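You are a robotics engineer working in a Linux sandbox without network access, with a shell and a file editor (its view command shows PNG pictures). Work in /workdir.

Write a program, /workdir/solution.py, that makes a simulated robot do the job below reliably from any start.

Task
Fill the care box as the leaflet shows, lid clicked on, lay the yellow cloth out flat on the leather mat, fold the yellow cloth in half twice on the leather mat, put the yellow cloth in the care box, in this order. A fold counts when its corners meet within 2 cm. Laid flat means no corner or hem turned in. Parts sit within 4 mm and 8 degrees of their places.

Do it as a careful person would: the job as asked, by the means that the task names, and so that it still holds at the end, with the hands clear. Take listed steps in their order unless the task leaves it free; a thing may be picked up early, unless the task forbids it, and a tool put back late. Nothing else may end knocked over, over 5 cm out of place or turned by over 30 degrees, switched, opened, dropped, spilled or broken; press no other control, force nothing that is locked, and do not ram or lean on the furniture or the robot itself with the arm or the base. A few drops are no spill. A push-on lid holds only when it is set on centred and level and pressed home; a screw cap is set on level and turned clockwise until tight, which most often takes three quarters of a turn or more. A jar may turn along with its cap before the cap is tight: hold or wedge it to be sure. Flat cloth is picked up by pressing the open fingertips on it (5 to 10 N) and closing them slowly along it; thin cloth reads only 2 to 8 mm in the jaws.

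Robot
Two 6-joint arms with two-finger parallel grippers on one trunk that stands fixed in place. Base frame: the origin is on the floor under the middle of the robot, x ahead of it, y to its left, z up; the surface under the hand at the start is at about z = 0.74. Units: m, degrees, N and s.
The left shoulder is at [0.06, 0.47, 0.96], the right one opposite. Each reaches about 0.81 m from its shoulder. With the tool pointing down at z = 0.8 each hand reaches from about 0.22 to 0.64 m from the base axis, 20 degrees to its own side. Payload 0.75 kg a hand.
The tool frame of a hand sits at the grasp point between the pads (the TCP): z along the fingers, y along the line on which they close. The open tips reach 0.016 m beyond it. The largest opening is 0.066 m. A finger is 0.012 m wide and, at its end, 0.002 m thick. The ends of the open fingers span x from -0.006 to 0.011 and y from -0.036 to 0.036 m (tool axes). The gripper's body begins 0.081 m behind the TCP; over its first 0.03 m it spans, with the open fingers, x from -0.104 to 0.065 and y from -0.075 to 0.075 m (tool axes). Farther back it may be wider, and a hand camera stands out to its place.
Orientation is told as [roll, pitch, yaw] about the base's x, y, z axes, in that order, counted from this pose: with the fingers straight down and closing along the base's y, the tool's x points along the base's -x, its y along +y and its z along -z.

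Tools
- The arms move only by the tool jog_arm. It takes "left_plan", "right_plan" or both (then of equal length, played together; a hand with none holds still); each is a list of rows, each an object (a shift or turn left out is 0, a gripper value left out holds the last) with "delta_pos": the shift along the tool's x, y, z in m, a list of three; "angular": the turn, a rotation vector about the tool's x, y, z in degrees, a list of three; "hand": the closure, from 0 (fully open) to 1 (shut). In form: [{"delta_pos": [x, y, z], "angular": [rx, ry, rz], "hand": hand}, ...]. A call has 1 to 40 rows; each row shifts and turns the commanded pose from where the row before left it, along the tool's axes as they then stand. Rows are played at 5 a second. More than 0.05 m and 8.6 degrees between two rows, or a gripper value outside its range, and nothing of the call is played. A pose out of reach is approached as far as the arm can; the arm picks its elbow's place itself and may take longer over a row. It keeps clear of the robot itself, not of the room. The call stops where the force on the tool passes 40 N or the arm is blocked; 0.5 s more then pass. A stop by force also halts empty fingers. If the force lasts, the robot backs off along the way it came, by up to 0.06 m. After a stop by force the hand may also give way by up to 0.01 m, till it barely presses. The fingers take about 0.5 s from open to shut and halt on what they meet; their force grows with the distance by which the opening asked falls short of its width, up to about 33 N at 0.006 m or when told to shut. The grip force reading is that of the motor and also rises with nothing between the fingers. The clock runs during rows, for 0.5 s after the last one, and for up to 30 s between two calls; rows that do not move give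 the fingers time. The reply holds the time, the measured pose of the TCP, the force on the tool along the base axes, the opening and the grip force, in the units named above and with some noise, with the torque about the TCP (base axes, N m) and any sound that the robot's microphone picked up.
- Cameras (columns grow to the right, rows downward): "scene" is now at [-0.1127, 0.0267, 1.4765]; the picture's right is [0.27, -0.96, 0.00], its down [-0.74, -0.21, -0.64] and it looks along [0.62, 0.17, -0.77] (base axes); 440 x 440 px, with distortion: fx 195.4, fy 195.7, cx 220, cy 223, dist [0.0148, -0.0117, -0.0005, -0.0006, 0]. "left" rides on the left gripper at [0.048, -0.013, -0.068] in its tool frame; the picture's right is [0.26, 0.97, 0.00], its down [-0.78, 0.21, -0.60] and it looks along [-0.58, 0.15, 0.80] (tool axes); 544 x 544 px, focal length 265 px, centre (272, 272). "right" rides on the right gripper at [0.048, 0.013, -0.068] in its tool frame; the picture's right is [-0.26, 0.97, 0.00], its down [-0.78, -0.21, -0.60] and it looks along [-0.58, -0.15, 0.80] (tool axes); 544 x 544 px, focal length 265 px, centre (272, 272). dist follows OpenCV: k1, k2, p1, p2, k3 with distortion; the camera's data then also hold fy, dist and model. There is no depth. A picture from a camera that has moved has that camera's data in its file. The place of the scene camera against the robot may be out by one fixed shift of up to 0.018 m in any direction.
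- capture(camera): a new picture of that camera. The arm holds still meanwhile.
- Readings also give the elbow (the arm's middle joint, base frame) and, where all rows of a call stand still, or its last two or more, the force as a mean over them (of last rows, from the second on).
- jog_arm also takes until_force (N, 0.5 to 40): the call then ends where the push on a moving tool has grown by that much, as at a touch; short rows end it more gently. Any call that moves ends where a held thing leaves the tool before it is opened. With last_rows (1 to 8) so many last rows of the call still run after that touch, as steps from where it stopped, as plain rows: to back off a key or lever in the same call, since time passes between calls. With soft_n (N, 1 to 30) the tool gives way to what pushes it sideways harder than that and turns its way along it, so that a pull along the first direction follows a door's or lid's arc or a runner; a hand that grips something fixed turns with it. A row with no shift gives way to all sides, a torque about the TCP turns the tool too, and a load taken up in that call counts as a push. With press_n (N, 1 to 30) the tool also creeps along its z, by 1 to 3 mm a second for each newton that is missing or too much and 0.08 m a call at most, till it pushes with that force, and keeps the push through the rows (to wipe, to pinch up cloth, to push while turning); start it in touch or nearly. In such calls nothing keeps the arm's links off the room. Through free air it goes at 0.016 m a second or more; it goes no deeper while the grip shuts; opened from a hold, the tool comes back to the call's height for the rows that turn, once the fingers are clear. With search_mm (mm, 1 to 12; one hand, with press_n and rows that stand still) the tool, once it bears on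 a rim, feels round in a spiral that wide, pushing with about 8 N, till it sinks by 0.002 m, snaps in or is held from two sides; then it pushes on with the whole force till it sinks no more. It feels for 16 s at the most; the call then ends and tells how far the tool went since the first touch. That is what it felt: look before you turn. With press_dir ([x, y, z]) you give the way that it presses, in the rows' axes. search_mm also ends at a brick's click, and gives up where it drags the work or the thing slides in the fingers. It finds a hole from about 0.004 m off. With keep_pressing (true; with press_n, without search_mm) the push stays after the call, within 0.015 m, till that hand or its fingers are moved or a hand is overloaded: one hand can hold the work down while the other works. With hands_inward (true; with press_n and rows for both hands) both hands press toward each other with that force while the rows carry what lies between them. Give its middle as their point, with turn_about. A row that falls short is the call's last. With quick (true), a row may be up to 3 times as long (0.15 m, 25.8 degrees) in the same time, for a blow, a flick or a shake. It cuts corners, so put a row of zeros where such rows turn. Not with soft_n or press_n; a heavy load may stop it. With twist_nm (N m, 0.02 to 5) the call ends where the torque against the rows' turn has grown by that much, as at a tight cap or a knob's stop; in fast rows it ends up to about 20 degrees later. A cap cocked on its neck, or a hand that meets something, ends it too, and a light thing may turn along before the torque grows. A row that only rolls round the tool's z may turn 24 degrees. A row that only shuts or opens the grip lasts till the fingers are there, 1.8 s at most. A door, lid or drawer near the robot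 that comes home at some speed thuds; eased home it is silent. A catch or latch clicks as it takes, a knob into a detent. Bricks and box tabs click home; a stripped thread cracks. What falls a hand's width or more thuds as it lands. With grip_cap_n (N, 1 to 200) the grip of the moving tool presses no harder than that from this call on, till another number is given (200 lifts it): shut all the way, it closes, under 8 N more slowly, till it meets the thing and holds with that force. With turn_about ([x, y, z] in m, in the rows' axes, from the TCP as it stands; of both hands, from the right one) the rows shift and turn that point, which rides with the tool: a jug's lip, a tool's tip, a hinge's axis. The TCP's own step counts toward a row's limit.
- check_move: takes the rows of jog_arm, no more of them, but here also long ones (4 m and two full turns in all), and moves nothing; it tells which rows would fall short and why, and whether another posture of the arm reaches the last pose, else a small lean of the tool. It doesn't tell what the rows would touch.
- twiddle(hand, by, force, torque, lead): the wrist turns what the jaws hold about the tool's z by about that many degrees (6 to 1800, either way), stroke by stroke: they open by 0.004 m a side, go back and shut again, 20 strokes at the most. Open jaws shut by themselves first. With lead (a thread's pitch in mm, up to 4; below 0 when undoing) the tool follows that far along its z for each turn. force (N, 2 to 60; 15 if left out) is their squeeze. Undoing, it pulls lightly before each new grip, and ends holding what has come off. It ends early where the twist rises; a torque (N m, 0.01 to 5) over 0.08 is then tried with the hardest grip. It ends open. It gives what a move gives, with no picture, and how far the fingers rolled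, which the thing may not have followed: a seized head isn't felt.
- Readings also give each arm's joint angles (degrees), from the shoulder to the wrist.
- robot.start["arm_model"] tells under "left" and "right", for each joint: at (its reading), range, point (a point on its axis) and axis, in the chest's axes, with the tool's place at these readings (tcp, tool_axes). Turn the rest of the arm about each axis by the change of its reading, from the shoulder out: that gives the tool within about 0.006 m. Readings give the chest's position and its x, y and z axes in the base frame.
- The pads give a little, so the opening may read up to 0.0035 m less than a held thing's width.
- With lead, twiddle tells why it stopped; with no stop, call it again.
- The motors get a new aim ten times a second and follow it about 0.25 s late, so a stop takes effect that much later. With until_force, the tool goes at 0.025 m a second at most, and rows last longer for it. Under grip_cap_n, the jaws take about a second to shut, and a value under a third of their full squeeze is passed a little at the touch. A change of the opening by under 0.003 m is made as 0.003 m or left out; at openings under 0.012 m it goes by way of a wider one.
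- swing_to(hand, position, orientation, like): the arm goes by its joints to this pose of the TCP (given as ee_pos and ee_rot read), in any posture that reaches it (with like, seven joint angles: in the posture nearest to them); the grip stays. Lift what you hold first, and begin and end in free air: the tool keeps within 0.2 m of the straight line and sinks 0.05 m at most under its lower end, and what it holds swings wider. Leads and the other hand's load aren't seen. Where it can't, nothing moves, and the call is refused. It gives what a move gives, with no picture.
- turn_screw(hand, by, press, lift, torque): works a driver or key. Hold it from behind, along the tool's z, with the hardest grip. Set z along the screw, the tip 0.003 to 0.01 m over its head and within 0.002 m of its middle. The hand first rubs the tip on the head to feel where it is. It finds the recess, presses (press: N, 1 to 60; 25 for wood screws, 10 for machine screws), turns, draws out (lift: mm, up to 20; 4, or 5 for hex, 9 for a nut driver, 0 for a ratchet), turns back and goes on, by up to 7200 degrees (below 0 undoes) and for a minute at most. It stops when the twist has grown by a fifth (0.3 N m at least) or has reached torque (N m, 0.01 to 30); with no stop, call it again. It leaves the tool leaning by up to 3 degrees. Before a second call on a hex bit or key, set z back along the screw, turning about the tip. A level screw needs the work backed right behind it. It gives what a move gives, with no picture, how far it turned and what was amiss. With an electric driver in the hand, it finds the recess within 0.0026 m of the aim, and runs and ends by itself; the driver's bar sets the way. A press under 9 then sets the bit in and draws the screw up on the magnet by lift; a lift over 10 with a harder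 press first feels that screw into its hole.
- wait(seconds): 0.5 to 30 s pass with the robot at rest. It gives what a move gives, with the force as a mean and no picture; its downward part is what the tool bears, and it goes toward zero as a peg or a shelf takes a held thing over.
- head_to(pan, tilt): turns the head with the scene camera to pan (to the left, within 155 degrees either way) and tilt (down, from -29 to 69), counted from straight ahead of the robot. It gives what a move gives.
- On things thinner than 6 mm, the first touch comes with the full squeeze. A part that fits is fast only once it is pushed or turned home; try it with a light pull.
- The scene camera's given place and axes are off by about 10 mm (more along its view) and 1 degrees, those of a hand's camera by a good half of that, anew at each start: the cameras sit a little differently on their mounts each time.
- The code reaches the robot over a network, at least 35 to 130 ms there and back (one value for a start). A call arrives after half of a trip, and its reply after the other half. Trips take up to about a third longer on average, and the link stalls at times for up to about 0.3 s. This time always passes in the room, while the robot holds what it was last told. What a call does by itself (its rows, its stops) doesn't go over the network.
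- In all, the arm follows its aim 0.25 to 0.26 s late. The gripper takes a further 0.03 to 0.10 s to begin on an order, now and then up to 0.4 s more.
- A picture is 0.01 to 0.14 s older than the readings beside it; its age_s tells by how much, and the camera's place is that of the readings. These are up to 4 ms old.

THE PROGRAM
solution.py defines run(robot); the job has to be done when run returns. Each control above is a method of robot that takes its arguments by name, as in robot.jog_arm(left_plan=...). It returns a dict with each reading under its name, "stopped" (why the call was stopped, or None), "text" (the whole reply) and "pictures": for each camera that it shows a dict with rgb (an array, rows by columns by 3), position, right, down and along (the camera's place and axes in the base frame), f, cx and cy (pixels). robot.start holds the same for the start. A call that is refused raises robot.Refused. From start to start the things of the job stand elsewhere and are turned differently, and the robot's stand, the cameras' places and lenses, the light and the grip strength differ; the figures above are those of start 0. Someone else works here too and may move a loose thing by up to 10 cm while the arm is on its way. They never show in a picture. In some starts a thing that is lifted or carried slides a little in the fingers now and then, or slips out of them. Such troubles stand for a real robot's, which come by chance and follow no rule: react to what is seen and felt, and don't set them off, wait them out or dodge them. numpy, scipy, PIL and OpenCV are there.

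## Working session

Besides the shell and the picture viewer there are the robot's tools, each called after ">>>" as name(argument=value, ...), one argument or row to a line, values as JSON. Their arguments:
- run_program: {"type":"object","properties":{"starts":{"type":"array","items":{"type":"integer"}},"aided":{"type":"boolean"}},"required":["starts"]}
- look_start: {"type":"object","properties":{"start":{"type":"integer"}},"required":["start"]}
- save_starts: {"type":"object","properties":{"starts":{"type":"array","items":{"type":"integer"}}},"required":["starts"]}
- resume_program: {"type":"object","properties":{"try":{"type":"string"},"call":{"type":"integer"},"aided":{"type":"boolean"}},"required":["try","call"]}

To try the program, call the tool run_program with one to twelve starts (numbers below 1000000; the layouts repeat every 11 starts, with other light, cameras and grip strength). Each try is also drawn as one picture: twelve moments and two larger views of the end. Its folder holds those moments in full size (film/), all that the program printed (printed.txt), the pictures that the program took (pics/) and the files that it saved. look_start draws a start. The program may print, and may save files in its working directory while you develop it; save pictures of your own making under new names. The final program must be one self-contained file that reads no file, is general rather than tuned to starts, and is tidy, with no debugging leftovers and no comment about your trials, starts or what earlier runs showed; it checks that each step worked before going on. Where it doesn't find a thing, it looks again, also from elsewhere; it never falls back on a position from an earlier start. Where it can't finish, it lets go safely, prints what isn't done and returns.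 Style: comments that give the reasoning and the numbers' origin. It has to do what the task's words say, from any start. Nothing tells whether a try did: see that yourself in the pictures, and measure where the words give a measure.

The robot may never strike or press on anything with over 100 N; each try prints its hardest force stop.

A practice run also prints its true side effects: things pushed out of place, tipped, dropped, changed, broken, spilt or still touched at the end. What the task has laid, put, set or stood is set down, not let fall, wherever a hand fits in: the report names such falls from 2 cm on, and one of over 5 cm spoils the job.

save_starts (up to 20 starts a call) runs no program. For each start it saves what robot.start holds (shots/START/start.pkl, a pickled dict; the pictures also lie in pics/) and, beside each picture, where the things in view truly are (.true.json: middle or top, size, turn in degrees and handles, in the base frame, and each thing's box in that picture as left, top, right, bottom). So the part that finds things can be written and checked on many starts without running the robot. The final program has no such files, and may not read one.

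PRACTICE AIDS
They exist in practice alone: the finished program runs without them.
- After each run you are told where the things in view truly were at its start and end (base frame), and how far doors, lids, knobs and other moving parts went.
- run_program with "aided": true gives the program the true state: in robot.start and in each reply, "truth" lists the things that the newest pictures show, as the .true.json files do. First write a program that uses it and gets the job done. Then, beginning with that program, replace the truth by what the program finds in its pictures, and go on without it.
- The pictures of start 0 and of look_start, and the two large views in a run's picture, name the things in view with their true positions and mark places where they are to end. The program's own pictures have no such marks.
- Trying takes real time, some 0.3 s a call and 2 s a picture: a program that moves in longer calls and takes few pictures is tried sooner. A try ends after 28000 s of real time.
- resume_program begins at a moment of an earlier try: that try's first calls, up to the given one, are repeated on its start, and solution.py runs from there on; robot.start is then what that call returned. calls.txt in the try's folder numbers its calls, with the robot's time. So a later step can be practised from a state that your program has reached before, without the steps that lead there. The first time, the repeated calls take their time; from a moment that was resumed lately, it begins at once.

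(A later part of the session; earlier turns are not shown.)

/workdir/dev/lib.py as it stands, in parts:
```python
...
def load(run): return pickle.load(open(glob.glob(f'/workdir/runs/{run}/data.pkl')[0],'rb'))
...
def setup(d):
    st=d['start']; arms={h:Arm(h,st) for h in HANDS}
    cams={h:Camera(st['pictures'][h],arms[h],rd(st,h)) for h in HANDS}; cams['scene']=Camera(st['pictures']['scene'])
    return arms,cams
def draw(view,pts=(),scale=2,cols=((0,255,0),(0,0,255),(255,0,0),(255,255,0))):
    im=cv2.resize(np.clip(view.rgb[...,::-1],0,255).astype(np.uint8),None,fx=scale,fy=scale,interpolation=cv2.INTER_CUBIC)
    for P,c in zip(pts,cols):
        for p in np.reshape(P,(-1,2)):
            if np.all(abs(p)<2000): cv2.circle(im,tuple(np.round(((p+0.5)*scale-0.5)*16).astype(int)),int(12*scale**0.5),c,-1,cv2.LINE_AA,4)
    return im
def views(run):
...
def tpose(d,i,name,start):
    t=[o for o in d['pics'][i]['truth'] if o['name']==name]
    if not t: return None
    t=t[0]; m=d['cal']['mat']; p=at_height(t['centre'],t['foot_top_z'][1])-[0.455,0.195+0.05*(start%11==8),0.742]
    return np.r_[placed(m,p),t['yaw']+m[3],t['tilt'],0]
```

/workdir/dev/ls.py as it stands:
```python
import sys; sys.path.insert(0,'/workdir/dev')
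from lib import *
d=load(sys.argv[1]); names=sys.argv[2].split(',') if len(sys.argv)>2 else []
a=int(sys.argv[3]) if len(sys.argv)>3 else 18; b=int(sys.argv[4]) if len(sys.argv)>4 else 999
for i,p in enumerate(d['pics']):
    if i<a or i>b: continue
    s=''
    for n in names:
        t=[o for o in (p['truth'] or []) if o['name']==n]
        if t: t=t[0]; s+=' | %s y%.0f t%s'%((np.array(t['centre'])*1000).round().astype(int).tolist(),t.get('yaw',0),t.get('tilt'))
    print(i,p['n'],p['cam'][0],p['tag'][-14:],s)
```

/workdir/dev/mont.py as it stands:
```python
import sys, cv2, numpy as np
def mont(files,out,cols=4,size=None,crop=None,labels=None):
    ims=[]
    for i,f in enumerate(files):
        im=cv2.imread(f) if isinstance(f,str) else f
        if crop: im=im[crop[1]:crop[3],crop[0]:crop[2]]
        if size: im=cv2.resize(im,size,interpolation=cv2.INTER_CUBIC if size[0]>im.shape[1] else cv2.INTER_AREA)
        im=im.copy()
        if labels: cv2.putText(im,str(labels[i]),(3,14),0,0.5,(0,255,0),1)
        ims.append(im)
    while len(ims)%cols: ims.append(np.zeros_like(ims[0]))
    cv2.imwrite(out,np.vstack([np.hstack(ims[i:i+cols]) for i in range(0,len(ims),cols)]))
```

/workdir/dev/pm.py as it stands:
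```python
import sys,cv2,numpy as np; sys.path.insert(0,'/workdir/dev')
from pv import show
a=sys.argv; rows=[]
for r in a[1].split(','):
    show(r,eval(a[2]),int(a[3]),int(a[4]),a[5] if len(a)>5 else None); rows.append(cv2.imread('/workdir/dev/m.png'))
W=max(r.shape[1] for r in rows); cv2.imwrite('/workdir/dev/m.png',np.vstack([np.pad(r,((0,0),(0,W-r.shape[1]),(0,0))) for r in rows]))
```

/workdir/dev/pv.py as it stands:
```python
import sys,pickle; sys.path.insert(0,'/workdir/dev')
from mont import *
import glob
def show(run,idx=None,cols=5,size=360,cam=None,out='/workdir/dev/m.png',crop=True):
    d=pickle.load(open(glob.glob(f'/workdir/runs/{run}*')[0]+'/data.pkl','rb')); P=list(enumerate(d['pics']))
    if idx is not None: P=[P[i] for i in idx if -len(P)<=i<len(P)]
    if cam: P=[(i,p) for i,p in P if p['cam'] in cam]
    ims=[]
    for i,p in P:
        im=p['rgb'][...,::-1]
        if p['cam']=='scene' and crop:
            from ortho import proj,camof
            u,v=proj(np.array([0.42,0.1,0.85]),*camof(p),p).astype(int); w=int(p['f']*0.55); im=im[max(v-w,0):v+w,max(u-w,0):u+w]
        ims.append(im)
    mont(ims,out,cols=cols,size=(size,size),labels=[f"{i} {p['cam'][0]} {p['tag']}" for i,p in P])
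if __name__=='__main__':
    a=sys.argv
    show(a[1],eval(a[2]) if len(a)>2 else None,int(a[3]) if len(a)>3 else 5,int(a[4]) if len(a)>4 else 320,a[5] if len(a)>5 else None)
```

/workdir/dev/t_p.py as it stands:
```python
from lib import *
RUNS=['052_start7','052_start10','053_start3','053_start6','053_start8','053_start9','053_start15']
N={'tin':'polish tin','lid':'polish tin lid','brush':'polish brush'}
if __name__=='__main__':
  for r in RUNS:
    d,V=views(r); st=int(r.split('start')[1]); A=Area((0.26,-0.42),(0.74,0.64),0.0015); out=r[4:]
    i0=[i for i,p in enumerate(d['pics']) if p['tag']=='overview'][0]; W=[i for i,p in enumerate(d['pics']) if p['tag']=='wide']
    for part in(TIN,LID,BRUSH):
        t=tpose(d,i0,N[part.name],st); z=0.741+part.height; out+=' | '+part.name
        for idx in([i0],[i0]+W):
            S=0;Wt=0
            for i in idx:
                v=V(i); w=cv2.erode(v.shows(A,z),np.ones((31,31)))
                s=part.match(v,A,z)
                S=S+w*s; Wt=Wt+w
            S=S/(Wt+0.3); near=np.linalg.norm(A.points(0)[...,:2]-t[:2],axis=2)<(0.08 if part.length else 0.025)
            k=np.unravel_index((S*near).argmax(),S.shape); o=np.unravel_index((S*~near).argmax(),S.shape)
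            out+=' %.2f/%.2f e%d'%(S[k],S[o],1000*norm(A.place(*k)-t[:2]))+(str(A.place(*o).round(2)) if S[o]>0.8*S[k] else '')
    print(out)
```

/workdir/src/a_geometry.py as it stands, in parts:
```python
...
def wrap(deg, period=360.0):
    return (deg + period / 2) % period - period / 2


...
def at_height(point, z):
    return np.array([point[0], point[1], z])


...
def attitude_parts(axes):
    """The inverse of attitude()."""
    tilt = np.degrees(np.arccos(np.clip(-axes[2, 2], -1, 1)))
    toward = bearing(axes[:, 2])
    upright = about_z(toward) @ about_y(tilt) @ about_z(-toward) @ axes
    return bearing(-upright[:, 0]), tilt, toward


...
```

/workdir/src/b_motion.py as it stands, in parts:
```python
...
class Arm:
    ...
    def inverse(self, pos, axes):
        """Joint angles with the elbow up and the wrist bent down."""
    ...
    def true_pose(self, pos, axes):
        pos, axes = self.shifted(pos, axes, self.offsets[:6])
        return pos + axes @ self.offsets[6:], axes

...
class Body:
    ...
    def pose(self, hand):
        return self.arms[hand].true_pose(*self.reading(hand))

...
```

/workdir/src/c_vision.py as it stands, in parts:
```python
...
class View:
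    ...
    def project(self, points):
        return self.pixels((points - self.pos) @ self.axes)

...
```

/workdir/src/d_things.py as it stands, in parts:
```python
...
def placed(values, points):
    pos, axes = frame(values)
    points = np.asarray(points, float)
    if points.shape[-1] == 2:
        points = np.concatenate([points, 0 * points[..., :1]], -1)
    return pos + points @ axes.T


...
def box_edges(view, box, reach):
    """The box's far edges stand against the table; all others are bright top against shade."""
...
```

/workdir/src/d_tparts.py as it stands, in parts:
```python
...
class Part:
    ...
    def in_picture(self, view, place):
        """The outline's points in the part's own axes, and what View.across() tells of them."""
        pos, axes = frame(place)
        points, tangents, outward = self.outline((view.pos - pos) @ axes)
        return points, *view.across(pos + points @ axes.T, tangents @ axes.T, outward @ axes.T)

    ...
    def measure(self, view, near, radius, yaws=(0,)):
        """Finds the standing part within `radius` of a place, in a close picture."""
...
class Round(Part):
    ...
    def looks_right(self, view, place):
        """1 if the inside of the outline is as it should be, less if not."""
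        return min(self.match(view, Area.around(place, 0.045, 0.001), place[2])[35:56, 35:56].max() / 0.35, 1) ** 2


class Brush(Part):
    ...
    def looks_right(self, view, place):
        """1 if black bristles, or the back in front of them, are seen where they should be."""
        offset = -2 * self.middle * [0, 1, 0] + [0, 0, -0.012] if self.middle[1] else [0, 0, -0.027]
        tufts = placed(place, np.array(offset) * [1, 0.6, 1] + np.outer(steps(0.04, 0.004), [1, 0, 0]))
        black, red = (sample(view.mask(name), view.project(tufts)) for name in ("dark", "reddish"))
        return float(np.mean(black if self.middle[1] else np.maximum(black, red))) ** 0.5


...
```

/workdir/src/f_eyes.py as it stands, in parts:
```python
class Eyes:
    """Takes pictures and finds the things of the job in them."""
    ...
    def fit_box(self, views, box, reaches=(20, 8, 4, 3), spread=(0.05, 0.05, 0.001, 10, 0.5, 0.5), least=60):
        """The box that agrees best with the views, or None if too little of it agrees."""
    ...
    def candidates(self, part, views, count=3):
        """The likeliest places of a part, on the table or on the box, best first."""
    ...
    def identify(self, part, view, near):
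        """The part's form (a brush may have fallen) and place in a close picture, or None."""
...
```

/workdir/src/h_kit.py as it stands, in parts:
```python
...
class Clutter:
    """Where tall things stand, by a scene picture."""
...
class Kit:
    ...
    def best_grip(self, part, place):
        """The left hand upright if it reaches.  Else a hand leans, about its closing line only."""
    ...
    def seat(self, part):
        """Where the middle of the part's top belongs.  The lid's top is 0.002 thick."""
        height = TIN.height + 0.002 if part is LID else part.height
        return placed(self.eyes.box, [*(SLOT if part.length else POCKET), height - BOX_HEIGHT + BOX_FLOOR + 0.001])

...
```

View /workdir/dev/m.png

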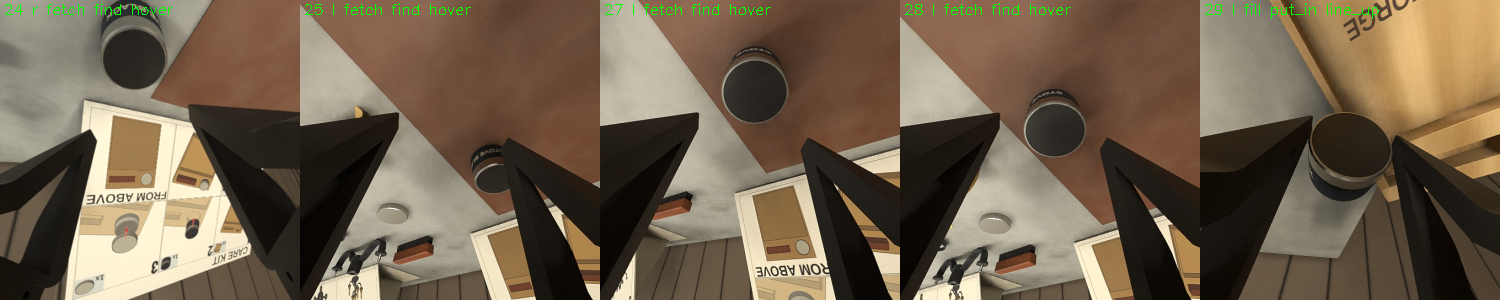

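```bash
cd /workdir && python3 dev/ls.py 054_start8 'care box,polish tin' 18 62| grep -v overview; echo; python3 dev/ls.py 054_start15 'care box,polish tin' 18 40 | grep -v overview; echo; python3 dev/ls.py 054_start3 'care box,polish tin lid' 28 50| grep -v overview
```

```text
19 59 l  find_box look  | [537, 444, 753] y-9 t1 | [483, -9, 759] y81 t0
21 82 l  find_box look  | [456, 553, 751] y-90 t0 | [483, -9, 759] y81 t0
24 88 l tch find hover  | [456, 553, 751] y-90 t0 | [483, -9, 759] y81 t0
25 113 l tch find hover  | [456, 553, 751] y-90 t0 | [410, 117, 761] y84 t0
26 131 l put_in line_up  | [456, 553, 751] y-90 t0 | [561, 620, 788] y129 t0
27 145 l put_in line_up  | [457, 553, 751] y-90 t0 | [564, 621, 788] y129 t2
28 159 l put_in line_up  | [457, 553, 751] y-90 t0 | [563, 622, 788] y129 t2
30 184 l  find_box look  | [457, 553, 751] y-90 t0 | [414, 117, 761] y84 t0
32 189 l tch find hover  | [457, 553, 751] y-90 t0 | [414, 117, 761] y84 t0
33 207 l put_in line_up  | [457, 553, 751] y-90 t0 | [563, 618, 791] y129 t0
34 221 l put_in line_up  | [457, 553, 751] y-90 t0 | [563, 619, 788] y129 t1
35 234 l put_in line_up  | [457, 553, 751] y-90 t0 | [563, 621, 788] y129 t1
37 258 l  find_box look  | [457, 553, 751] y-90 t0 | [343, 153, 761] y84 t0
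39 263 l tch find hover  | [457, 553, 751] y-90 t0 | [343, 153, 761] y84 t0
40 284 l put_in line_up  | [457, 553, 751] y-90 t0 | [564, 618, 791] y133 t0
41 296 l put_in line_up  | [457, 553, 751] y-90 t0 | [563, 619, 788] y133 t1
42 310 l put_in line_up  | [457, 553, 751] y-90 t0 | [562, 620, 785] y133 t1
44 334 l  find_box look  | [457, 554, 751] y-90 t0 | [412, 118, 761] y88 t0
46 339 l tch find hover  | [457, 554, 751] y-90 t0 | [412, 118, 761] y88 t0
47 360 l put_in line_up  | [457, 554, 751] y-90 t0 | [564, 618, 787] y134 t0
48 374 l put_in line_up  | [458, 554, 751] y-90 t0 | [561, 622, 787] y134 t1
49 388 l fill is_in  | [458, 555, 751] y-90 t0 | [565, 620, 764] y134 t0
51 393 l  find_box look  | [458, 555, 751] y-90 t0 | [565, 620, 764] y134 t0
54 399 r tch find hover  | [458, 555, 751] y-90 t0 | [565, 620, 764] y134 t0
55 423 l tch find hover  | [458, 555, 751] y-90 t0 | [565, 620, 764] y134 t0
56 443 l put_in line_up  | [458, 555, 751] y-90 t0 | [565, 620, 764] y134 t0
57 457 l fill is_in  | [458, 555, 751] y-90 t0 | [565, 621, 764] y134 t0
59 462 l  find_box look  | [458, 555, 751] y-90 t0 | [565, 621, 764] y134 t0
62 468 l tch find hover  | [458, 555, 751] y-90 t0 | [565, 621, 764] y134 t0

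19 59 l  find_box look  | [489, 428, 752] y-101 t1 | [465, -44, 759] y-2 t0
21 76 l  find_box look  | [440, 504, 751] y-90 t0 | [465, -44, 759] y-2 t0
24 82 r tch find hover  | [440, 504, 751] y-90 t0 | [465, -44, 759] y-2 t0
25 110 l tch find hover  | [440, 504, 751] y-90 t0 | [401, 67, 761] y10 t0
26 128 l put_in line_up  | [440, 504, 751] y-90 t0 | [545, 569, 792] y59 t0
27 139 l put_in line_up  | [439, 504, 751] y-90 t0 | [544, 571, 789] y59 t1
28 150 l put_in line_up  | [439, 504, 751] y-90 t0 | [544, 571, 788] y59 t1
30 175 l  find_box look  | [439, 504, 751] y-90 t0 | [406, 63, 761] y10 t0
32 180 l tch find hover  | [439, 504, 751] y-90 t0 | [406, 63, 761] y10 t0
33 202 l put_in line_up  | [439, 504, 751] y-90 t0 | [543, 571, 791] y59 t0
34 213 l fill is_in  | [441, 505, 751] y-90 t0 | [547, 570, 764] y59 t0
36 218 l  find_box look  | [441, 505, 751] y-90 t0 | [547, 570, 764] y59 t0
39 224 r tch find hover  | [441, 505, 751] y-90 t0 | [547, 570, 764] y59 t0
40 251 l tch find hover  | [441, 505, 751] y-90 t0 | [547, 570, 764] y59 t0

29 149 l  find_box look  | [457, 501, 751] y-90 t0 | [614, -151, 745] y100 t0
32 155 r tch find hover  | [457, 501, 751] y-90 t0 | [614, -151, 745] y100 t0
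33 184 l tch find hover  | [457, 501, 751] y-90 t0 | [414, 66, 747] y127 t0
34 205 l put_in line_up  | [457, 501, 751] y-90 t0 | [560, 568, 798] y177 t0
35 220 l put_in line_up  | [457, 501, 751] y-90 t0 | [563, 567, 804] y175 t2
36 243 l fill is_in  | [462, 502, 751] y-91 t0 | [567, 566, 780] y167 t0
38 248 l  find_box look  | [462, 502, 751] y-91 t0 | [567, 566, 780] y167 t0
40 253 l tch find hover  | [462, 502, 751] y-91 t0 | [567, 566, 780] y167 t0
41 270 l put_in line_up  | [459, 501, 751] y-90 t0 | [568, 567, 800] y156 t0
43 281 l  find_box look  | [459, 501, 751] y-90 t0 | [417, 72, 777] y115 t0
46 287 l tch find hover  | [459, 501, 751] y-90 t0 | [417, 72, 777] y115 t0
47 291 r tch find hover  | [459, 501, 751] y-90 t0 | [417, 72, 777] y115 t0
48 294 r tch find hover  | [459, 501, 751] y-90 t0 | [417, 72, 777] y115 t0
50 308 l  find_box look  | [459, 501, 751] y-90 t0 | [417, 72, 777] y115 t0
```

```bash
cd /workdir && cat > dev/lg.py <<'E'
import sys; sys.path.insert(0,'/workdir/dev')
from lib import *
d,V=views(sys.argv[1]); a,b=int(sys.argv[2]),int(sys.argv[3]); arms,_=setup(d)
for h in HANDS: arms[h].offsets=d['cal']['off'][h]
for l in d['log']:
    if a<=l['n']<=b:
        p,A=arms[l['h']].true_pose(*l['read']); c=(l['cmd'][0]-l['read'][0])*1000
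        print(l['n'],l['h'][0],(p*1000).round(1),np.round(attitude_parts(A),1),'cmd-read',c.round(1),l['rows'],{k:v for k,v in l['o'].items() if k!='press_dir'} or '',(l['stop'] or '')[:30])
E
python3 dev/lg.py 054_start8 128 160;  python3 dev/lg.py 054_start8 372 384
```

```text
128 l [559.5 626.8 809.1] [  0.4   0.4 134.9] cmd-read [0.6 1.7 7.4] 1  
129 l [559.6 626.7 808.6] [  0.5   0.3 121.9] cmd-read [ 1.8  0.6 11.7] 1  
130 l [559.6 626.7 808.7] [  0.5   0.3 121.9] cmd-read [ 1.8  0.6 11.6] 2  
132 l [559.6 627.1 801.1] [ 0.5  1.3 36.4] cmd-read [ 2.3  1.6 11.6] 2  
133 l [559.6 627.3 801.3] [ 0.3  1.4 36.9] cmd-read [ 3.2  1.1 12.8] 1  
134 l [558.8 627.2 801.6] [ 0.3  1.1 42.1] cmd-read [ 5.1  0.9 14.1] 1  
135 l [561.9 627.4 803.7] [ 0.4  1.8 36.6] cmd-read [ 4.1  0.4 13.1] 1  
136 l [561.6 626.6 803. ] [ 0.   1.8 31.4] cmd-read [ 1.8  0.3 11.1] 1  
137 l [559.7 626.1 803. ] [ 0.1  1.3 35.8] cmd-read [1.5 0.9 8.1] 1  
138 l [560.9 626.4 799.9] [ 0.   1.5 34.1] cmd-read [-2.4 -0.2 -7.9] 5  
139 l [557.5 625.2 805.2] [ 0.   0.6 53.4] cmd-read [ 5.6  2.4 15.3] 2  
140 l [561.3 626.8 808.7] [ 0.3  1.8 32.1] cmd-read [ 4.9  2.6 13.7] 1  
141 l [561.5 627.5 809.2] [ 0.2  2.  39.4] cmd-read [1.8 1.5 6.6] 1  
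142 l [559.7 625.8 809. ] [ 0.5  1.  34.5] cmd-read [ 0.8  1.7 -0.8] 1  
143 l [561.7 627.6 808.2] [ 0.3  1.7 33.8] cmd-read [-1.2  1.1 -3.3] 1  
144 l [561.8 627.7 807.9] [ 0.3  1.8 36.5] cmd-read [-1.3  1.  -3. ] 2  
146 l [560.4 628.4 802.3] [ 0.3  1.5 51.2] cmd-read [ 1.7  0.  -1.3] 2  
147 l [560.5 627.2 802.7] [ 0.4  1.6 66.9] cmd-read [ 1.2 -0.5 -1.5] 1  
148 l [560.3 626.9 802.3] [ 0.1  1.5 73.5] cmd-read [ 1.6 -0.6 -1.2] 1  
149 l [561.4 625.3 802.2] [ 0.1  1.2 56.6] cmd-read [1.3 1.  0. ] 1  
150 l [561.  626.6 802.5] [ 0.5  1.4 67.6] cmd-read [1.4 2.  2.8] 1  
151 l [562.6 627.2 802.4] [ 0.3  1.8 55. ] cmd-read [-0.1  2.   4.9] 1  
152 l [564.5 628.1 800.9] [-0.1  2.3 45.1] cmd-read [ -4.6   0.3 -10.2] 5  
153 l [559.4 626.7 803.5] [ 0.1  1.2 78.6] cmd-read [ 5.2  3.1 15.8] 2  
154 l [561.3 626.8 808.6] [ 0.2  1.4 58. ] cmd-read [ 4.3  3.2 14. ] 1  
155 l [562.5 628.  808.9] [ 0.3  1.7 48.4] cmd-read [ 2.   2.2 11.3] 1  
156 l [560.9 628.7 807.8] [ 0.4  1.7 65.2] cmd-read [0.9 0.2 9.3] 1  
157 l [560.8 628.6 807.8] [ 0.4  1.7 65.2] cmd-read [ 0.9 -1.8  8.8] 1  
158 l [560.7 628.5 807.9] [ 0.4  1.7 65.2] cmd-read [ 1.  -1.7  8.7] 2  
160 l [561.  628.6 806.5] [ 0.4  2.  58.4] cmd-read [-1.6 -2.9 -5.5] 2  
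372 l [557.8 628.7 810.6] [ 0.4  1.3 79.8] cmd-read [ 1.3 -2.4  9.9] 1  
373 l [557.7 628.7 810.7] [ 0.4  1.3 79.8] cmd-read [ 1.4 -2.4  9.8] 2  
375 l [558.5 628.6 807.5] [ 0.   1.3 79.4] cmd-read [ 1.7 -1.8 -0.6] 2  
376 l [560.6 628.9 806.8] [ 0.1  1.4 76.2] cmd-read [ 1.6 -3.3 -1. ] 1  
377 l [560.8 627.4 805.6] [ 0.5  0.9 69.5] cmd-read [ 1.5 -3.3 -0.9] 1  
378 l [561.8 627.3 805.5] [ 0.3  1.3 69.9] cmd-read [ 0.3 -2.4  0.1] 1  
379 l [561.8 627.3 805.5] [ 0.3  1.3 69.9] cmd-read [-0.9 -1.9  2.3] 1  
380 l [560.4 627.2 804.3] [ 0.2  1.1 82.9] cmd-read [-0.7 -1.3  5.7] 1  
381 l [560.7 626.6 797.6] [-0.4  1.1 71.8] cmd-read [-2.8 -1.3 -3.3] 5  
382 l [561.4 627.  787.3] [-0.4  1.3 64.2] cmd-read [-3.5 -1.7  7. ] 8 {'press_n': 4} 
383 l [561.7 627.  787.4] [-0.4  1.2 62.1] cmd-read [-0.3  0.  -0.1] 1  
384 l [558.7 626.7 851.5] [-0.3  1.  99.8] cmd-read [ 5.4  0.9 22.5] 4  
```

```bash
cd /workdir && python3 dev/ls.py 054_start7 'care box' 18 26; python3 dev/lg.py 054_start7 59 106 | awk 'NR<=40' | cut -c1-110 | grep -v ' 1  $'; python3 dev/pm.py 054_start7 '[18,19,20,21,22,23]' 6 250
```

```text
18 56 s d_box overview  | [454, 416, 753] y59 t1
19 59 l  find_box look  | [454, 416, 753] y59 t1
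20 75 s d_box overview  | [441, 502, 751] y90 t0
21 78 l  find_box look  | [441, 502, 751] y90 t0
22 92 s d_box overview  | [451, 544, 752] y166 t0
23 95 l  find_box look  | [451, 544, 752] y166 t0
24 111 s d_box overview  | [451, 544, 752] y166 t0
25 114 l  find_box look  | [451, 544, 752] y166 t0
26 127 s d_box overview  | [451, 544, 752] y166 t0
60 l [413.7 327.7 805.9] [-31.3   0.4  49.4] cmd-read [-2.  -1.2 -5.6] 6  
62 l [413.5 327.6 781.8] [ -31.6    0.1 -179.4] cmd-read [-2.4 -1.4 -4.6] 2  
63 l [413.6 327.5 766.6] [-31.    0.1 153.8] cmd-read [-2.7 -1.3 -4.3] 3  
64 l [413.5 327.3 766.2] [-31.2   0.2  86.7] cmd-read [-2.5 -1.2 -3.9] 1 {'grip_cap_n': 200} 
66 l [453.5 401.  765.6] [  -0.1    0.4 -175. ] cmd-read [ 2.2 -1.6  5.7] 12  
72 l [451.1 399.2 858.5] [ -0.    0.3 158.2] cmd-read [ 3.1 -2.5  6.7] 5  
73 l [451.6 398.8 860.1] [ -0.1   0.5 178.3] cmd-read [ 2.6 -2.1  5. ] 1 {'grip_cap_n': 200} 
74 l [ 329.2  466.8 1078.2] [  -0.4    0.4 -163.3] cmd-read [-0.2  0.6  2.8] 8  
76 l [419.  500.5 982. ] [   5.7    0.7 -152. ] cmd-read [ 3.7  0.7 -1.9] 4  
77 l [419.9 500.6 981.6] [   5.7    0.6 -148.8] cmd-read [ 2.8  0.6 -1.5] 2  
79 l [453.7 397.1 800.4] [ -0.3   0.2 -95.9] cmd-read [-2.1  0.2 -4.6] 7  
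81 l [455.7 401.5 779.5] [ 0.1  0.1 68.7] cmd-read [-2.9 -0.5 -4.6] 2  
84 l [454.9 399.6 765. ] [ 0.1  0.1 78.2] cmd-read [-2.6 -1.9 -5. ] 3  
85 l [454.6 399.5 764.5] [ 0.1  0.1 87.4] cmd-read [-2.3 -1.8 -4.5] 1 {'grip_cap_n': 200} 
87 l [553.2 523.6 790. ] [116.9   6.3   0.3] cmd-read [-104.1   84.8  -20. ] 31  stopped in row 24 (left hand)
89 l [551.7 524.2 858.3] [121.5   5.8  -2.6] cmd-read [ 3.9 -0.1 13.3] 4  
90 l [552.3 524.9 858.9] [121.5   6.   -1.5] cmd-read [ 3.3 -0.8 12.7] 1 {'grip_cap_n': 200} 
91 l [ 337.5  456.2 1081.6] [  4.9   0.7 -50.6] cmd-read [-9.3 13.6 -0.4] 19  
93 l [432.8 522.4 982.6] [  14.5    0.7 -116.7] cmd-read [ 2.7  9.1 -0.4] 4  
94 l [433.9 522.6 982.1] [  14.5    0.7 -104.9] cmd-read [1.6 8.9 0.1] 2  
96 l [356.3 560.5 802.4] [ 80.7   0.8 -81.2] cmd-read [ 1.2 15.  -4.8] 12  
101 l [363.1 575.8 783.4] [77.8  0.7 12.1] cmd-read [ 0.7 13.2 -6.9] 2  
```

View /workdir/dev/m.png

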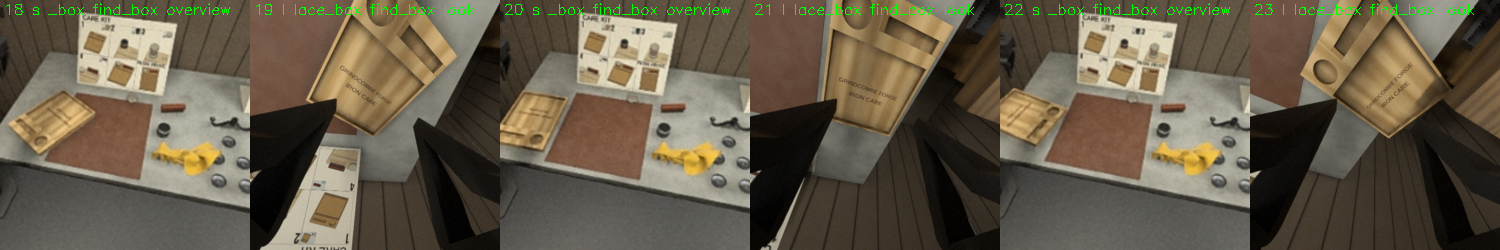

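```bash
cd /workdir && python3 dev/ls.py 054_start6 'polish brush' 38 75 | grep hover; python3 dev/ls.py 054_start8 'polish brush' 58 75 | grep hover; python3 dev/pm.py 054_start6 '[40,46,47,48]' 6 300; cp dev/m.png dev/m1.png; python3 dev/pm.py 054_start8 '[62,57]' 6 300;cp dev/m.png dev/m2.png; python3 dev/pm.py 054_start3 '[34,35,36]' 6 300; python3 -c "
import cv2,numpy as np
a,b,c=[cv2.imread('/workdir/dev/'+n) for n in('m1.png','m2.png','m.png')]
cv2.imwrite('/workdir/dev/m.png',np.vstack([a[:,:1500],np.hstack([b[:,:600],c[:,:900]])]))"
```

```text
41 230 l tch find hover  | [676, 196, 757] y-101 t0
51 259 l tch find hover  | [676, 196, 757] y-101 t0
61 288 l tch find hover  | [676, 196, 757] y-101 t0
71 317 l tch find hover  | [676, 196, 757] y-101 t0
72 345 l tch find hover  | [407, 65, 759] y-50 t0
62 468 l tch find hover  | [625, 81, 759] y124 t0
68 487 l tch find hover  | [625, 81, 759] y124 t0
73 502 l tch find hover  | [625, 81, 759] y124 t0
```

View /workdir/dev/m.png

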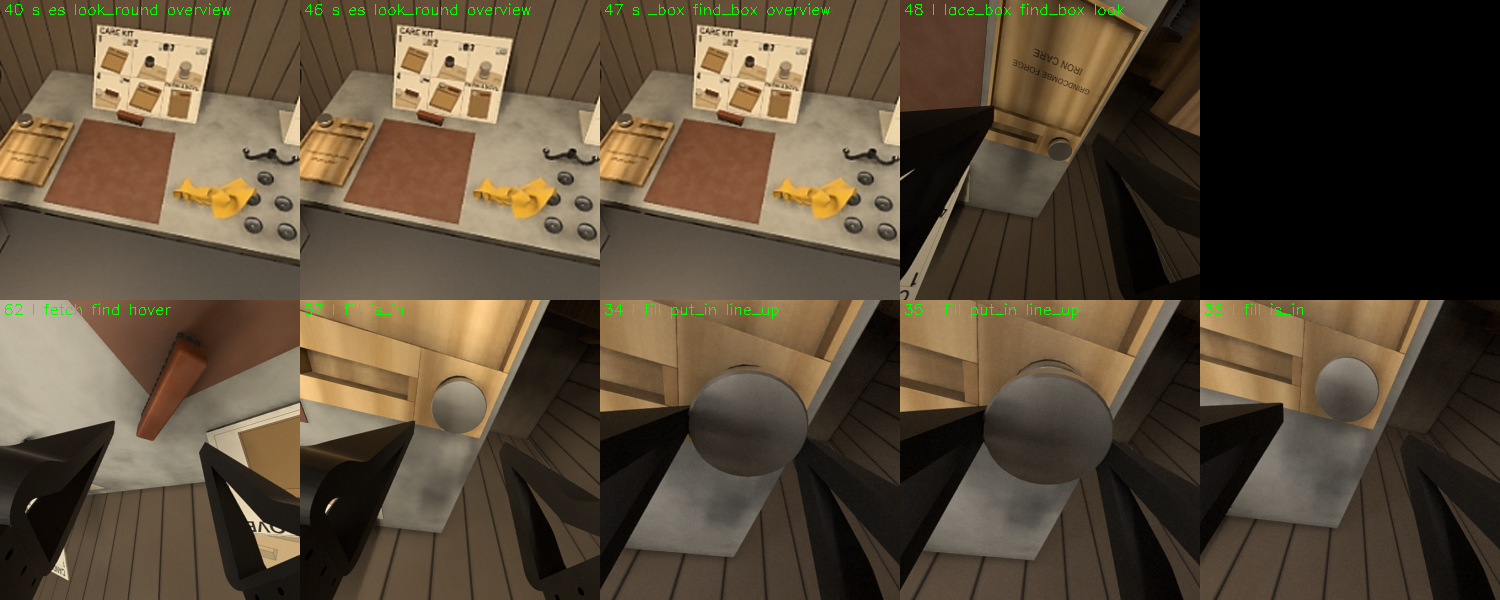

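```bash
cd /workdir && cat dev/t_id.py; cat > dev/t_id2.py <<'E'
import sys; sys.path.insert(0,'/workdir/dev')
from lib import *
ims=[]
for run,i in (('054_start8',62),('054_start8',68),('054_start6',41),('054_start6',51),('054_start6',71),('054_start6',72)):
    d,V=views(run); v=V(i); s=int(run.split('start')[1]); t=tpose(d,i,'polish brush',s)
    near=t[:3].copy()
    pts=[]
    for form,turn in ((BRUSH,180),(FALLEN_BRUSH,360)):
        top=at_height(near,d['cal']['mat'][2]+form.height)
        place,share=form.measure(v,top,0.035,range(0,turn,4))
        print(run,i,'err',((place-t)[:3]*1000).round(1),round(wrap(place[3]-t[3],180),1),round(share,2),round(form.looks_right(v,place),2))
        pts.append(form.in_picture(v,place)[1])
    pts.append(BRUSH.in_picture(v,np.r_[t[:4],0,0])[1])
    ims.append(draw(v,pts,1)[:360,80:480])
mont(ims,'/workdir/dev/m.png',cols=3,size=(500,450))
E
python3 dev/t_id2.py
```

```text
from t_p import *
P={'tin':TIN,'lid':LID,'brush':BRUSH}
for r in RUNS[1:6]:
  d,V=views(r); st=int(r.split('start')[1]); e=Eyes.__new__(Eyes); e.mat=d['cal']['mat']; e.box=np.array([0.452,e.mat[1]+0.31,e.mat[2]+0.0205,-90,0,0]); out=r[9:]
  for i,p in enumerate(d['pics']):
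    if p['tag'].startswith('hover') or (p['tag']=='done brush' and st==8):
        name=p['tag'].split()[1]; t=tpose(d,i,N[name],st)
        if t is None: continue
        f=e.identify(P[name],V(i),t+[0.01,0.005,0,0,0,0])
        out+=' | %s %s'%(name[0],None if f is None else ('F' if f[0] is FALLEN_BRUSH else '')+str((1000*(f[1]-t)[:3]).round().astype(int))+'%.1f'%f[0].looks_right(V(i),f[1]))
  print(out)
054_start8 62 err [-0.5  1.5  2.2] 0.6 0.77 1.0
054_start8 62 err [  6.9 -12.3  -8.3] -2.1 0.48 0.49
054_start8 68 err [-0.8  1.7  2.2] 0.5 0.78 1.0
054_start8 68 err [ 4.8 -9.8 -5.3] -0.1 0.81 0.21
054_start6 41 err [-0.9 -0.5  2.3] 1.8 0.68 1.0
054_start6 41 err [-4.4  0.6 -7.4] -0.0 0.31 0.21
054_start6 51 err [-0.9 -0.5  2.3] 1.9 0.66 1.0
054_start6 51 err [-3.8 -0.3 -7.5] 0.6 0.33 0.11
054_start6 71 err [-1.2 -0.6  2.5] 2.0 0.67 1.0
054_start6 71 err [-3.7  0.3 -7.7] 0.0 0.22 0.1
054_start6 72 err [ 1.  -1.3 -1.9] 0.6 0.81 1.0
054_start6 72 err [ 4.7  4.7 -8.8] 1.5 0.68 0.94
```

View /workdir/dev/m.png

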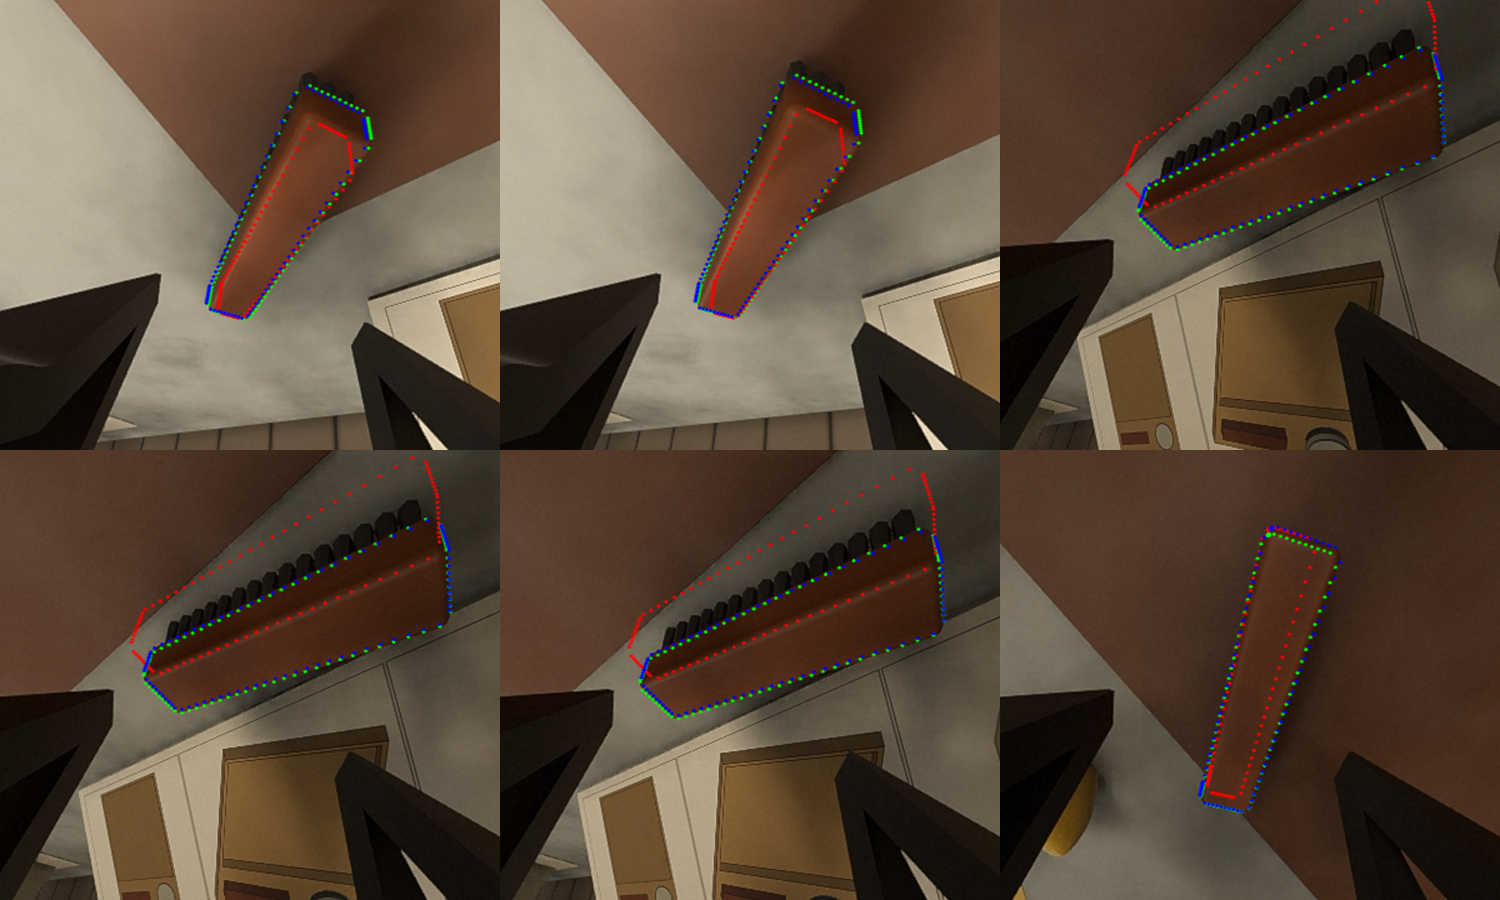

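```bash
cd /workdir && cat > dev/t_id3.py <<'E'
import sys; sys.path.insert(0,'/workdir/dev')
from lib import *
class B: pass
for run,i,o in (('054_start8',62,61),('054_start6',41,40),('054_start6',71,70)):
    d,V=views(run); v=V(i); s=int(run.split('start')[1]); t=tpose(d,i,'polish brush',s)
    e=Eyes.__new__(Eyes); e.mat=d['cal']['mat']; e.box=d['cal']['box']
    b=B(); b.arms={h:V(j).camera.arm for h,j in (('left',1),('right',15))}; k=Kit(b,e); k.clutter=Clutter(V(o)); k.stand=np.array([0.41,e.mat[1]-0.1275,e.mat[2]])
    c=e.candidates(BRUSH,[V(o)],2); print('cand',c,'true',t)
    f=e.identify(BRUSH,v,c[0]); print(f and (f[0] is BRUSH,f[1]))
    for p in (c[0],t):
        try: h,pose=k.best_grip(BRUSH,p); print(h,attitude_parts(pose[1]))
        except Miss as m: print(m)
E
python3 dev/t_id3.py
```

```text
cand [array([  0.611,   0.096,   0.777, 128.213,   0.   ,   0.   ])] true [  0.624   0.088   0.777 124.42    0.      0.   ]
(True, array([  0.624,   0.089,   0.779, 124.942,   0.404,   0.408]))
left (np.float64(-49.16732245627225), np.float64(24.000000000000004), np.float64(-49.16732245627224))
the brush is out of reach
cand [array([ 0.667,  0.197,  0.775, 76.325,  0.   ,  0.   ])] true [   0.677    0.198    0.775 -100.684    0.       0.   ]
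(True, array([ 0.676,  0.198,  0.778, 81.065,  1.242, -0.306]))
left (np.float64(-54.272901835651126), np.float64(26.999999999999996), np.float64(-54.272901835651126))
the brush is out of reach
cand [array([ 0.667,  0.198,  0.775, 76.116,  0.   ,  0.   ])] true [   0.677    0.198    0.775 -100.684    0.       0.   ]
(True, array([ 0.676,  0.198,  0.778, 81.265,  1.251, -0.466]))
left (np.float64(-54.15503497689356), np.float64(26.999999999999996), np.float64(-54.15503497689357))
the brush is out of reach
```

```bash
cd /workdir && python3 - <<'E'
import sys; sys.path.insert(0,'/workdir/dev')
from lib import *
s=pickle.load(open('shots/0/start.pkl','rb')); print(s['arm_model']['left']['range'])
for r in sorted(glob.glob('runs/05[234]_start*')):
    d=load(r[5:]); arms,_=setup(d); out=[]
    q=np.array([arms[l['h']].inverse(*l['read']) for l in d['log']]); i=q[:,4].argmin()
    print(r,q[i].round(),d['log'][i]['h'],d['log'][i]['n'], np.round(attitude_parts(d['log'][i]['read'][1])))
import json
for k in range(11):
    t=json.load(open(glob.glob(f'shots/{k}/pics/*scene.true.json')[0]))
    t=t if isinstance(t,list) else t.get('things',t)
    o=''
    for n in('polish tin','polish tin lid','polish brush'):
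        p=[x for x in t if x['name']==n]
        if p: c=p[0].get('centre'); o+=' %s (%.2f,%.2f) L%.2f R%.2f'%(n[-3:],c[0],c[1],np.hypot(c[0]-.06,c[1]-.47),np.hypot(c[0]-.06,c[1]+.47))+(' y%d'%p[0]['yaw'] if 'brush' in n else '')
    print(k,o)
E
```

```text
[[-175.0, 175.0], [-104.0, 70.0], [0.0, 0.0], [2.0, 178.0], [-175.0, 175.0], [-105.0, 126.0], [-175.0, 175.0]]
runs/052_start10 [ 26.  -7. 140.  -1.  16.  13.] left 18 [-15.  30. -25.]
runs/052_start7 [ 23.  -6. 140.  -3.  17.  15.] left 18 [-11.  30. -22.]
runs/053_start15 [ 24.  -5. 139.  -3.  16.  14.] left 18 [-13.  30. -23.]
runs/053_start3 [ 28. -13. 147.  -6.  16.  18.] left 18 [-15.  30. -25.]
runs/053_start6 [ 51.  35. 102.  -2.  11.   5.] left 202 [-49.  32. -50.]
runs/053_start8 [ 50.  34. 103.   3.  11.  -3.] left 229 [-50.  32. -51.]
runs/053_start9 [ 26. -15. 148.  -2.  17.  13.] left 18 [-14.  30. -25.]
runs/054_start15 [ 24.  -5. 139.  -2.  16.  13.] left 18 [-13.  30. -23.]
runs/054_start3 [ 28. -13. 147.  -6.  16.  18.] left 18 [-15.  30. -24.]
runs/054_start6 [ 50.  36. 100.  -2.  16.   4.] left 339 [-47.  29. -49.]
runs/054_start7 [ 23.  -6. 140.  -2.  16.  14.] left 18 [-11.  30. -22.]
runs/054_start8 [ 22.  -4. 137.  -4.  17.  15.] left 18 [-10.  30. -20.]
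runs/054_start9 [ 26. -15. 148.  -2.  16.  14.] left 18 [-14.  31. -25.]
0  tin (0.57,-0.04) L0.72 R0.67 lid (0.51,-0.12) L0.74 R0.57 ush (0.64,-0.17) L0.87 R0.65 y77
1  tin (0.52,-0.02) L0.67 R0.64 lid (0.56,-0.11) L0.76 R0.61 ush (0.65,-0.13) L0.85 R0.68 y77
2  tin (0.48,-0.09) L0.70 R0.56 lid (0.61,-0.17) L0.84 R0.63 ush (0.61,-0.07) L0.78 R0.68 y-3
3  tin (0.66,0.18) L0.67 R0.88 lid (0.61,-0.15) L0.83 R0.64 ush (0.56,-0.07) L0.73 R0.64 y-2
4  tin (0.47,-0.04) L0.65 R0.59 lid (0.57,-0.14) L0.80 R0.60 ush (0.68,-0.15) L0.88 R0.70 y-9
5  tin (0.52,-0.06) L0.70 R0.62 lid (0.52,-0.14) L0.77 R0.57 ush (0.61,-0.09) L0.78 R0.67 y102
6  tin (0.58,-0.02) L0.71 R0.68 lid (0.62,-0.11) L0.81 R0.66 ush (0.68,0.20) L0.67 R0.91 y-101
7  tin (0.49,-0.05) L0.67 R0.61 lid (0.66,0.11) L0.70 R0.84 ush (0.63,-0.07) L0.79 R0.69 y-74
8  tin (0.48,-0.01) L0.64 R0.63 lid (0.61,-0.06) L0.77 R0.69 ush (0.62,0.08) L0.69 R0.79 y124
9  tin (0.59,-0.04) L0.73 R0.69 lid (0.52,-0.14) L0.77 R0.57 ush (0.65,-0.20) L0.89 R0.64 y-90
10  tin (0.48,-0.05) L0.67 R0.59 lid (0.69,-0.20) L0.92 R0.68 ush (0.60,-0.08) L0.77 R0.67 y-94
```

```bash
cd /workdir && cat > dev/t_in.py <<'E'
import sys; sys.path.insert(0,'/workdir/dev')
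from lib import *
ims=[]
for run,i,j in (('054_start3',36,29),('054_start8',57,51),('054_start15',42,36)):
    d,V=views(run); s=int(run.split('start')[1])
    i=[k for k,p in enumerate(d['pics']) if 'is_in' in p['tag']][1]; v=V(i)
    e=Eyes.__new__(Eyes); e.mat=d['cal']['mat']; t=tpose(d,j,'care box',s); box=np.r_[t[:2],e.mat[2]+0.0205,t[3],0,0]; box=e.fit_box([V(j)],box); print(box,t)
    b2=e.fit_box([v],box,(12,6,3),(0.004,0.004,0.001,1,0.2,0.2),least=15); print(b2,tpose(d,i,'care box',s)); e.box=b2
    k=Kit(None,e); seat=k.seat(LID); place,share=LID.measure(v,seat,0.01); print('seat',seat,'lid',place,share,tpose(d,i,'polish tin lid',s))
    E=box_edges(v,b2,3)
    ims.append(draw(v,[E.pixels,LID.in_picture(v,place)[1],v.project(placed(b2,np.r_[RECESS_EDGES[0],BOX_EDGES[0]]))],1)[:360,80:480])
mont(ims,'/workdir/dev/m.png',cols=3,size=(500,450))
E
python3 dev/t_in.py
```

```text
[  0.452   0.507   0.76  -89.84   -0.088   0.067] [  0.451   0.505   0.761 -89.471   0.      0.   ]
[  0.457   0.508   0.759 -90.365  -0.218  -0.098] [  0.456   0.506   0.761 -90.471   0.      0.   ]
seat [0.563 0.573 0.782] lid [ 0.563  0.573  0.781  0.773 -0.175  0.374] 0.8631578947368421 [  0.561   0.571   0.784 167.529   0.      0.   ]
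[  0.453   0.561   0.761 -89.907  -0.127  -0.051] [  0.454   0.561   0.762 -89.58    0.      0.   ]
[  0.453   0.562   0.76  -89.975  -0.202  -0.295] [  0.454   0.561   0.762 -89.58    0.      0.   ]
seat [0.558 0.627 0.784] lid [0.56  0.629 0.783 2.97  0.283 0.7  ] 0.8108108108108109 [  0.56    0.628   0.785 -15.58    0.      0.   ]
[  0.449   0.505   0.763 -90.098   0.344  -0.255] [  0.451   0.505   0.763 -89.874   0.      0.   ]
[  0.451   0.507   0.762 -90.301   0.272  -0.434] [  0.452   0.506   0.763 -90.874   0.      0.   ]
seat [0.556 0.572 0.786] lid [ 0.556  0.572  0.785 -1.641  0.653  0.106] 0.85 [  0.557   0.571   0.786 166.126   0.      0.   ]
```

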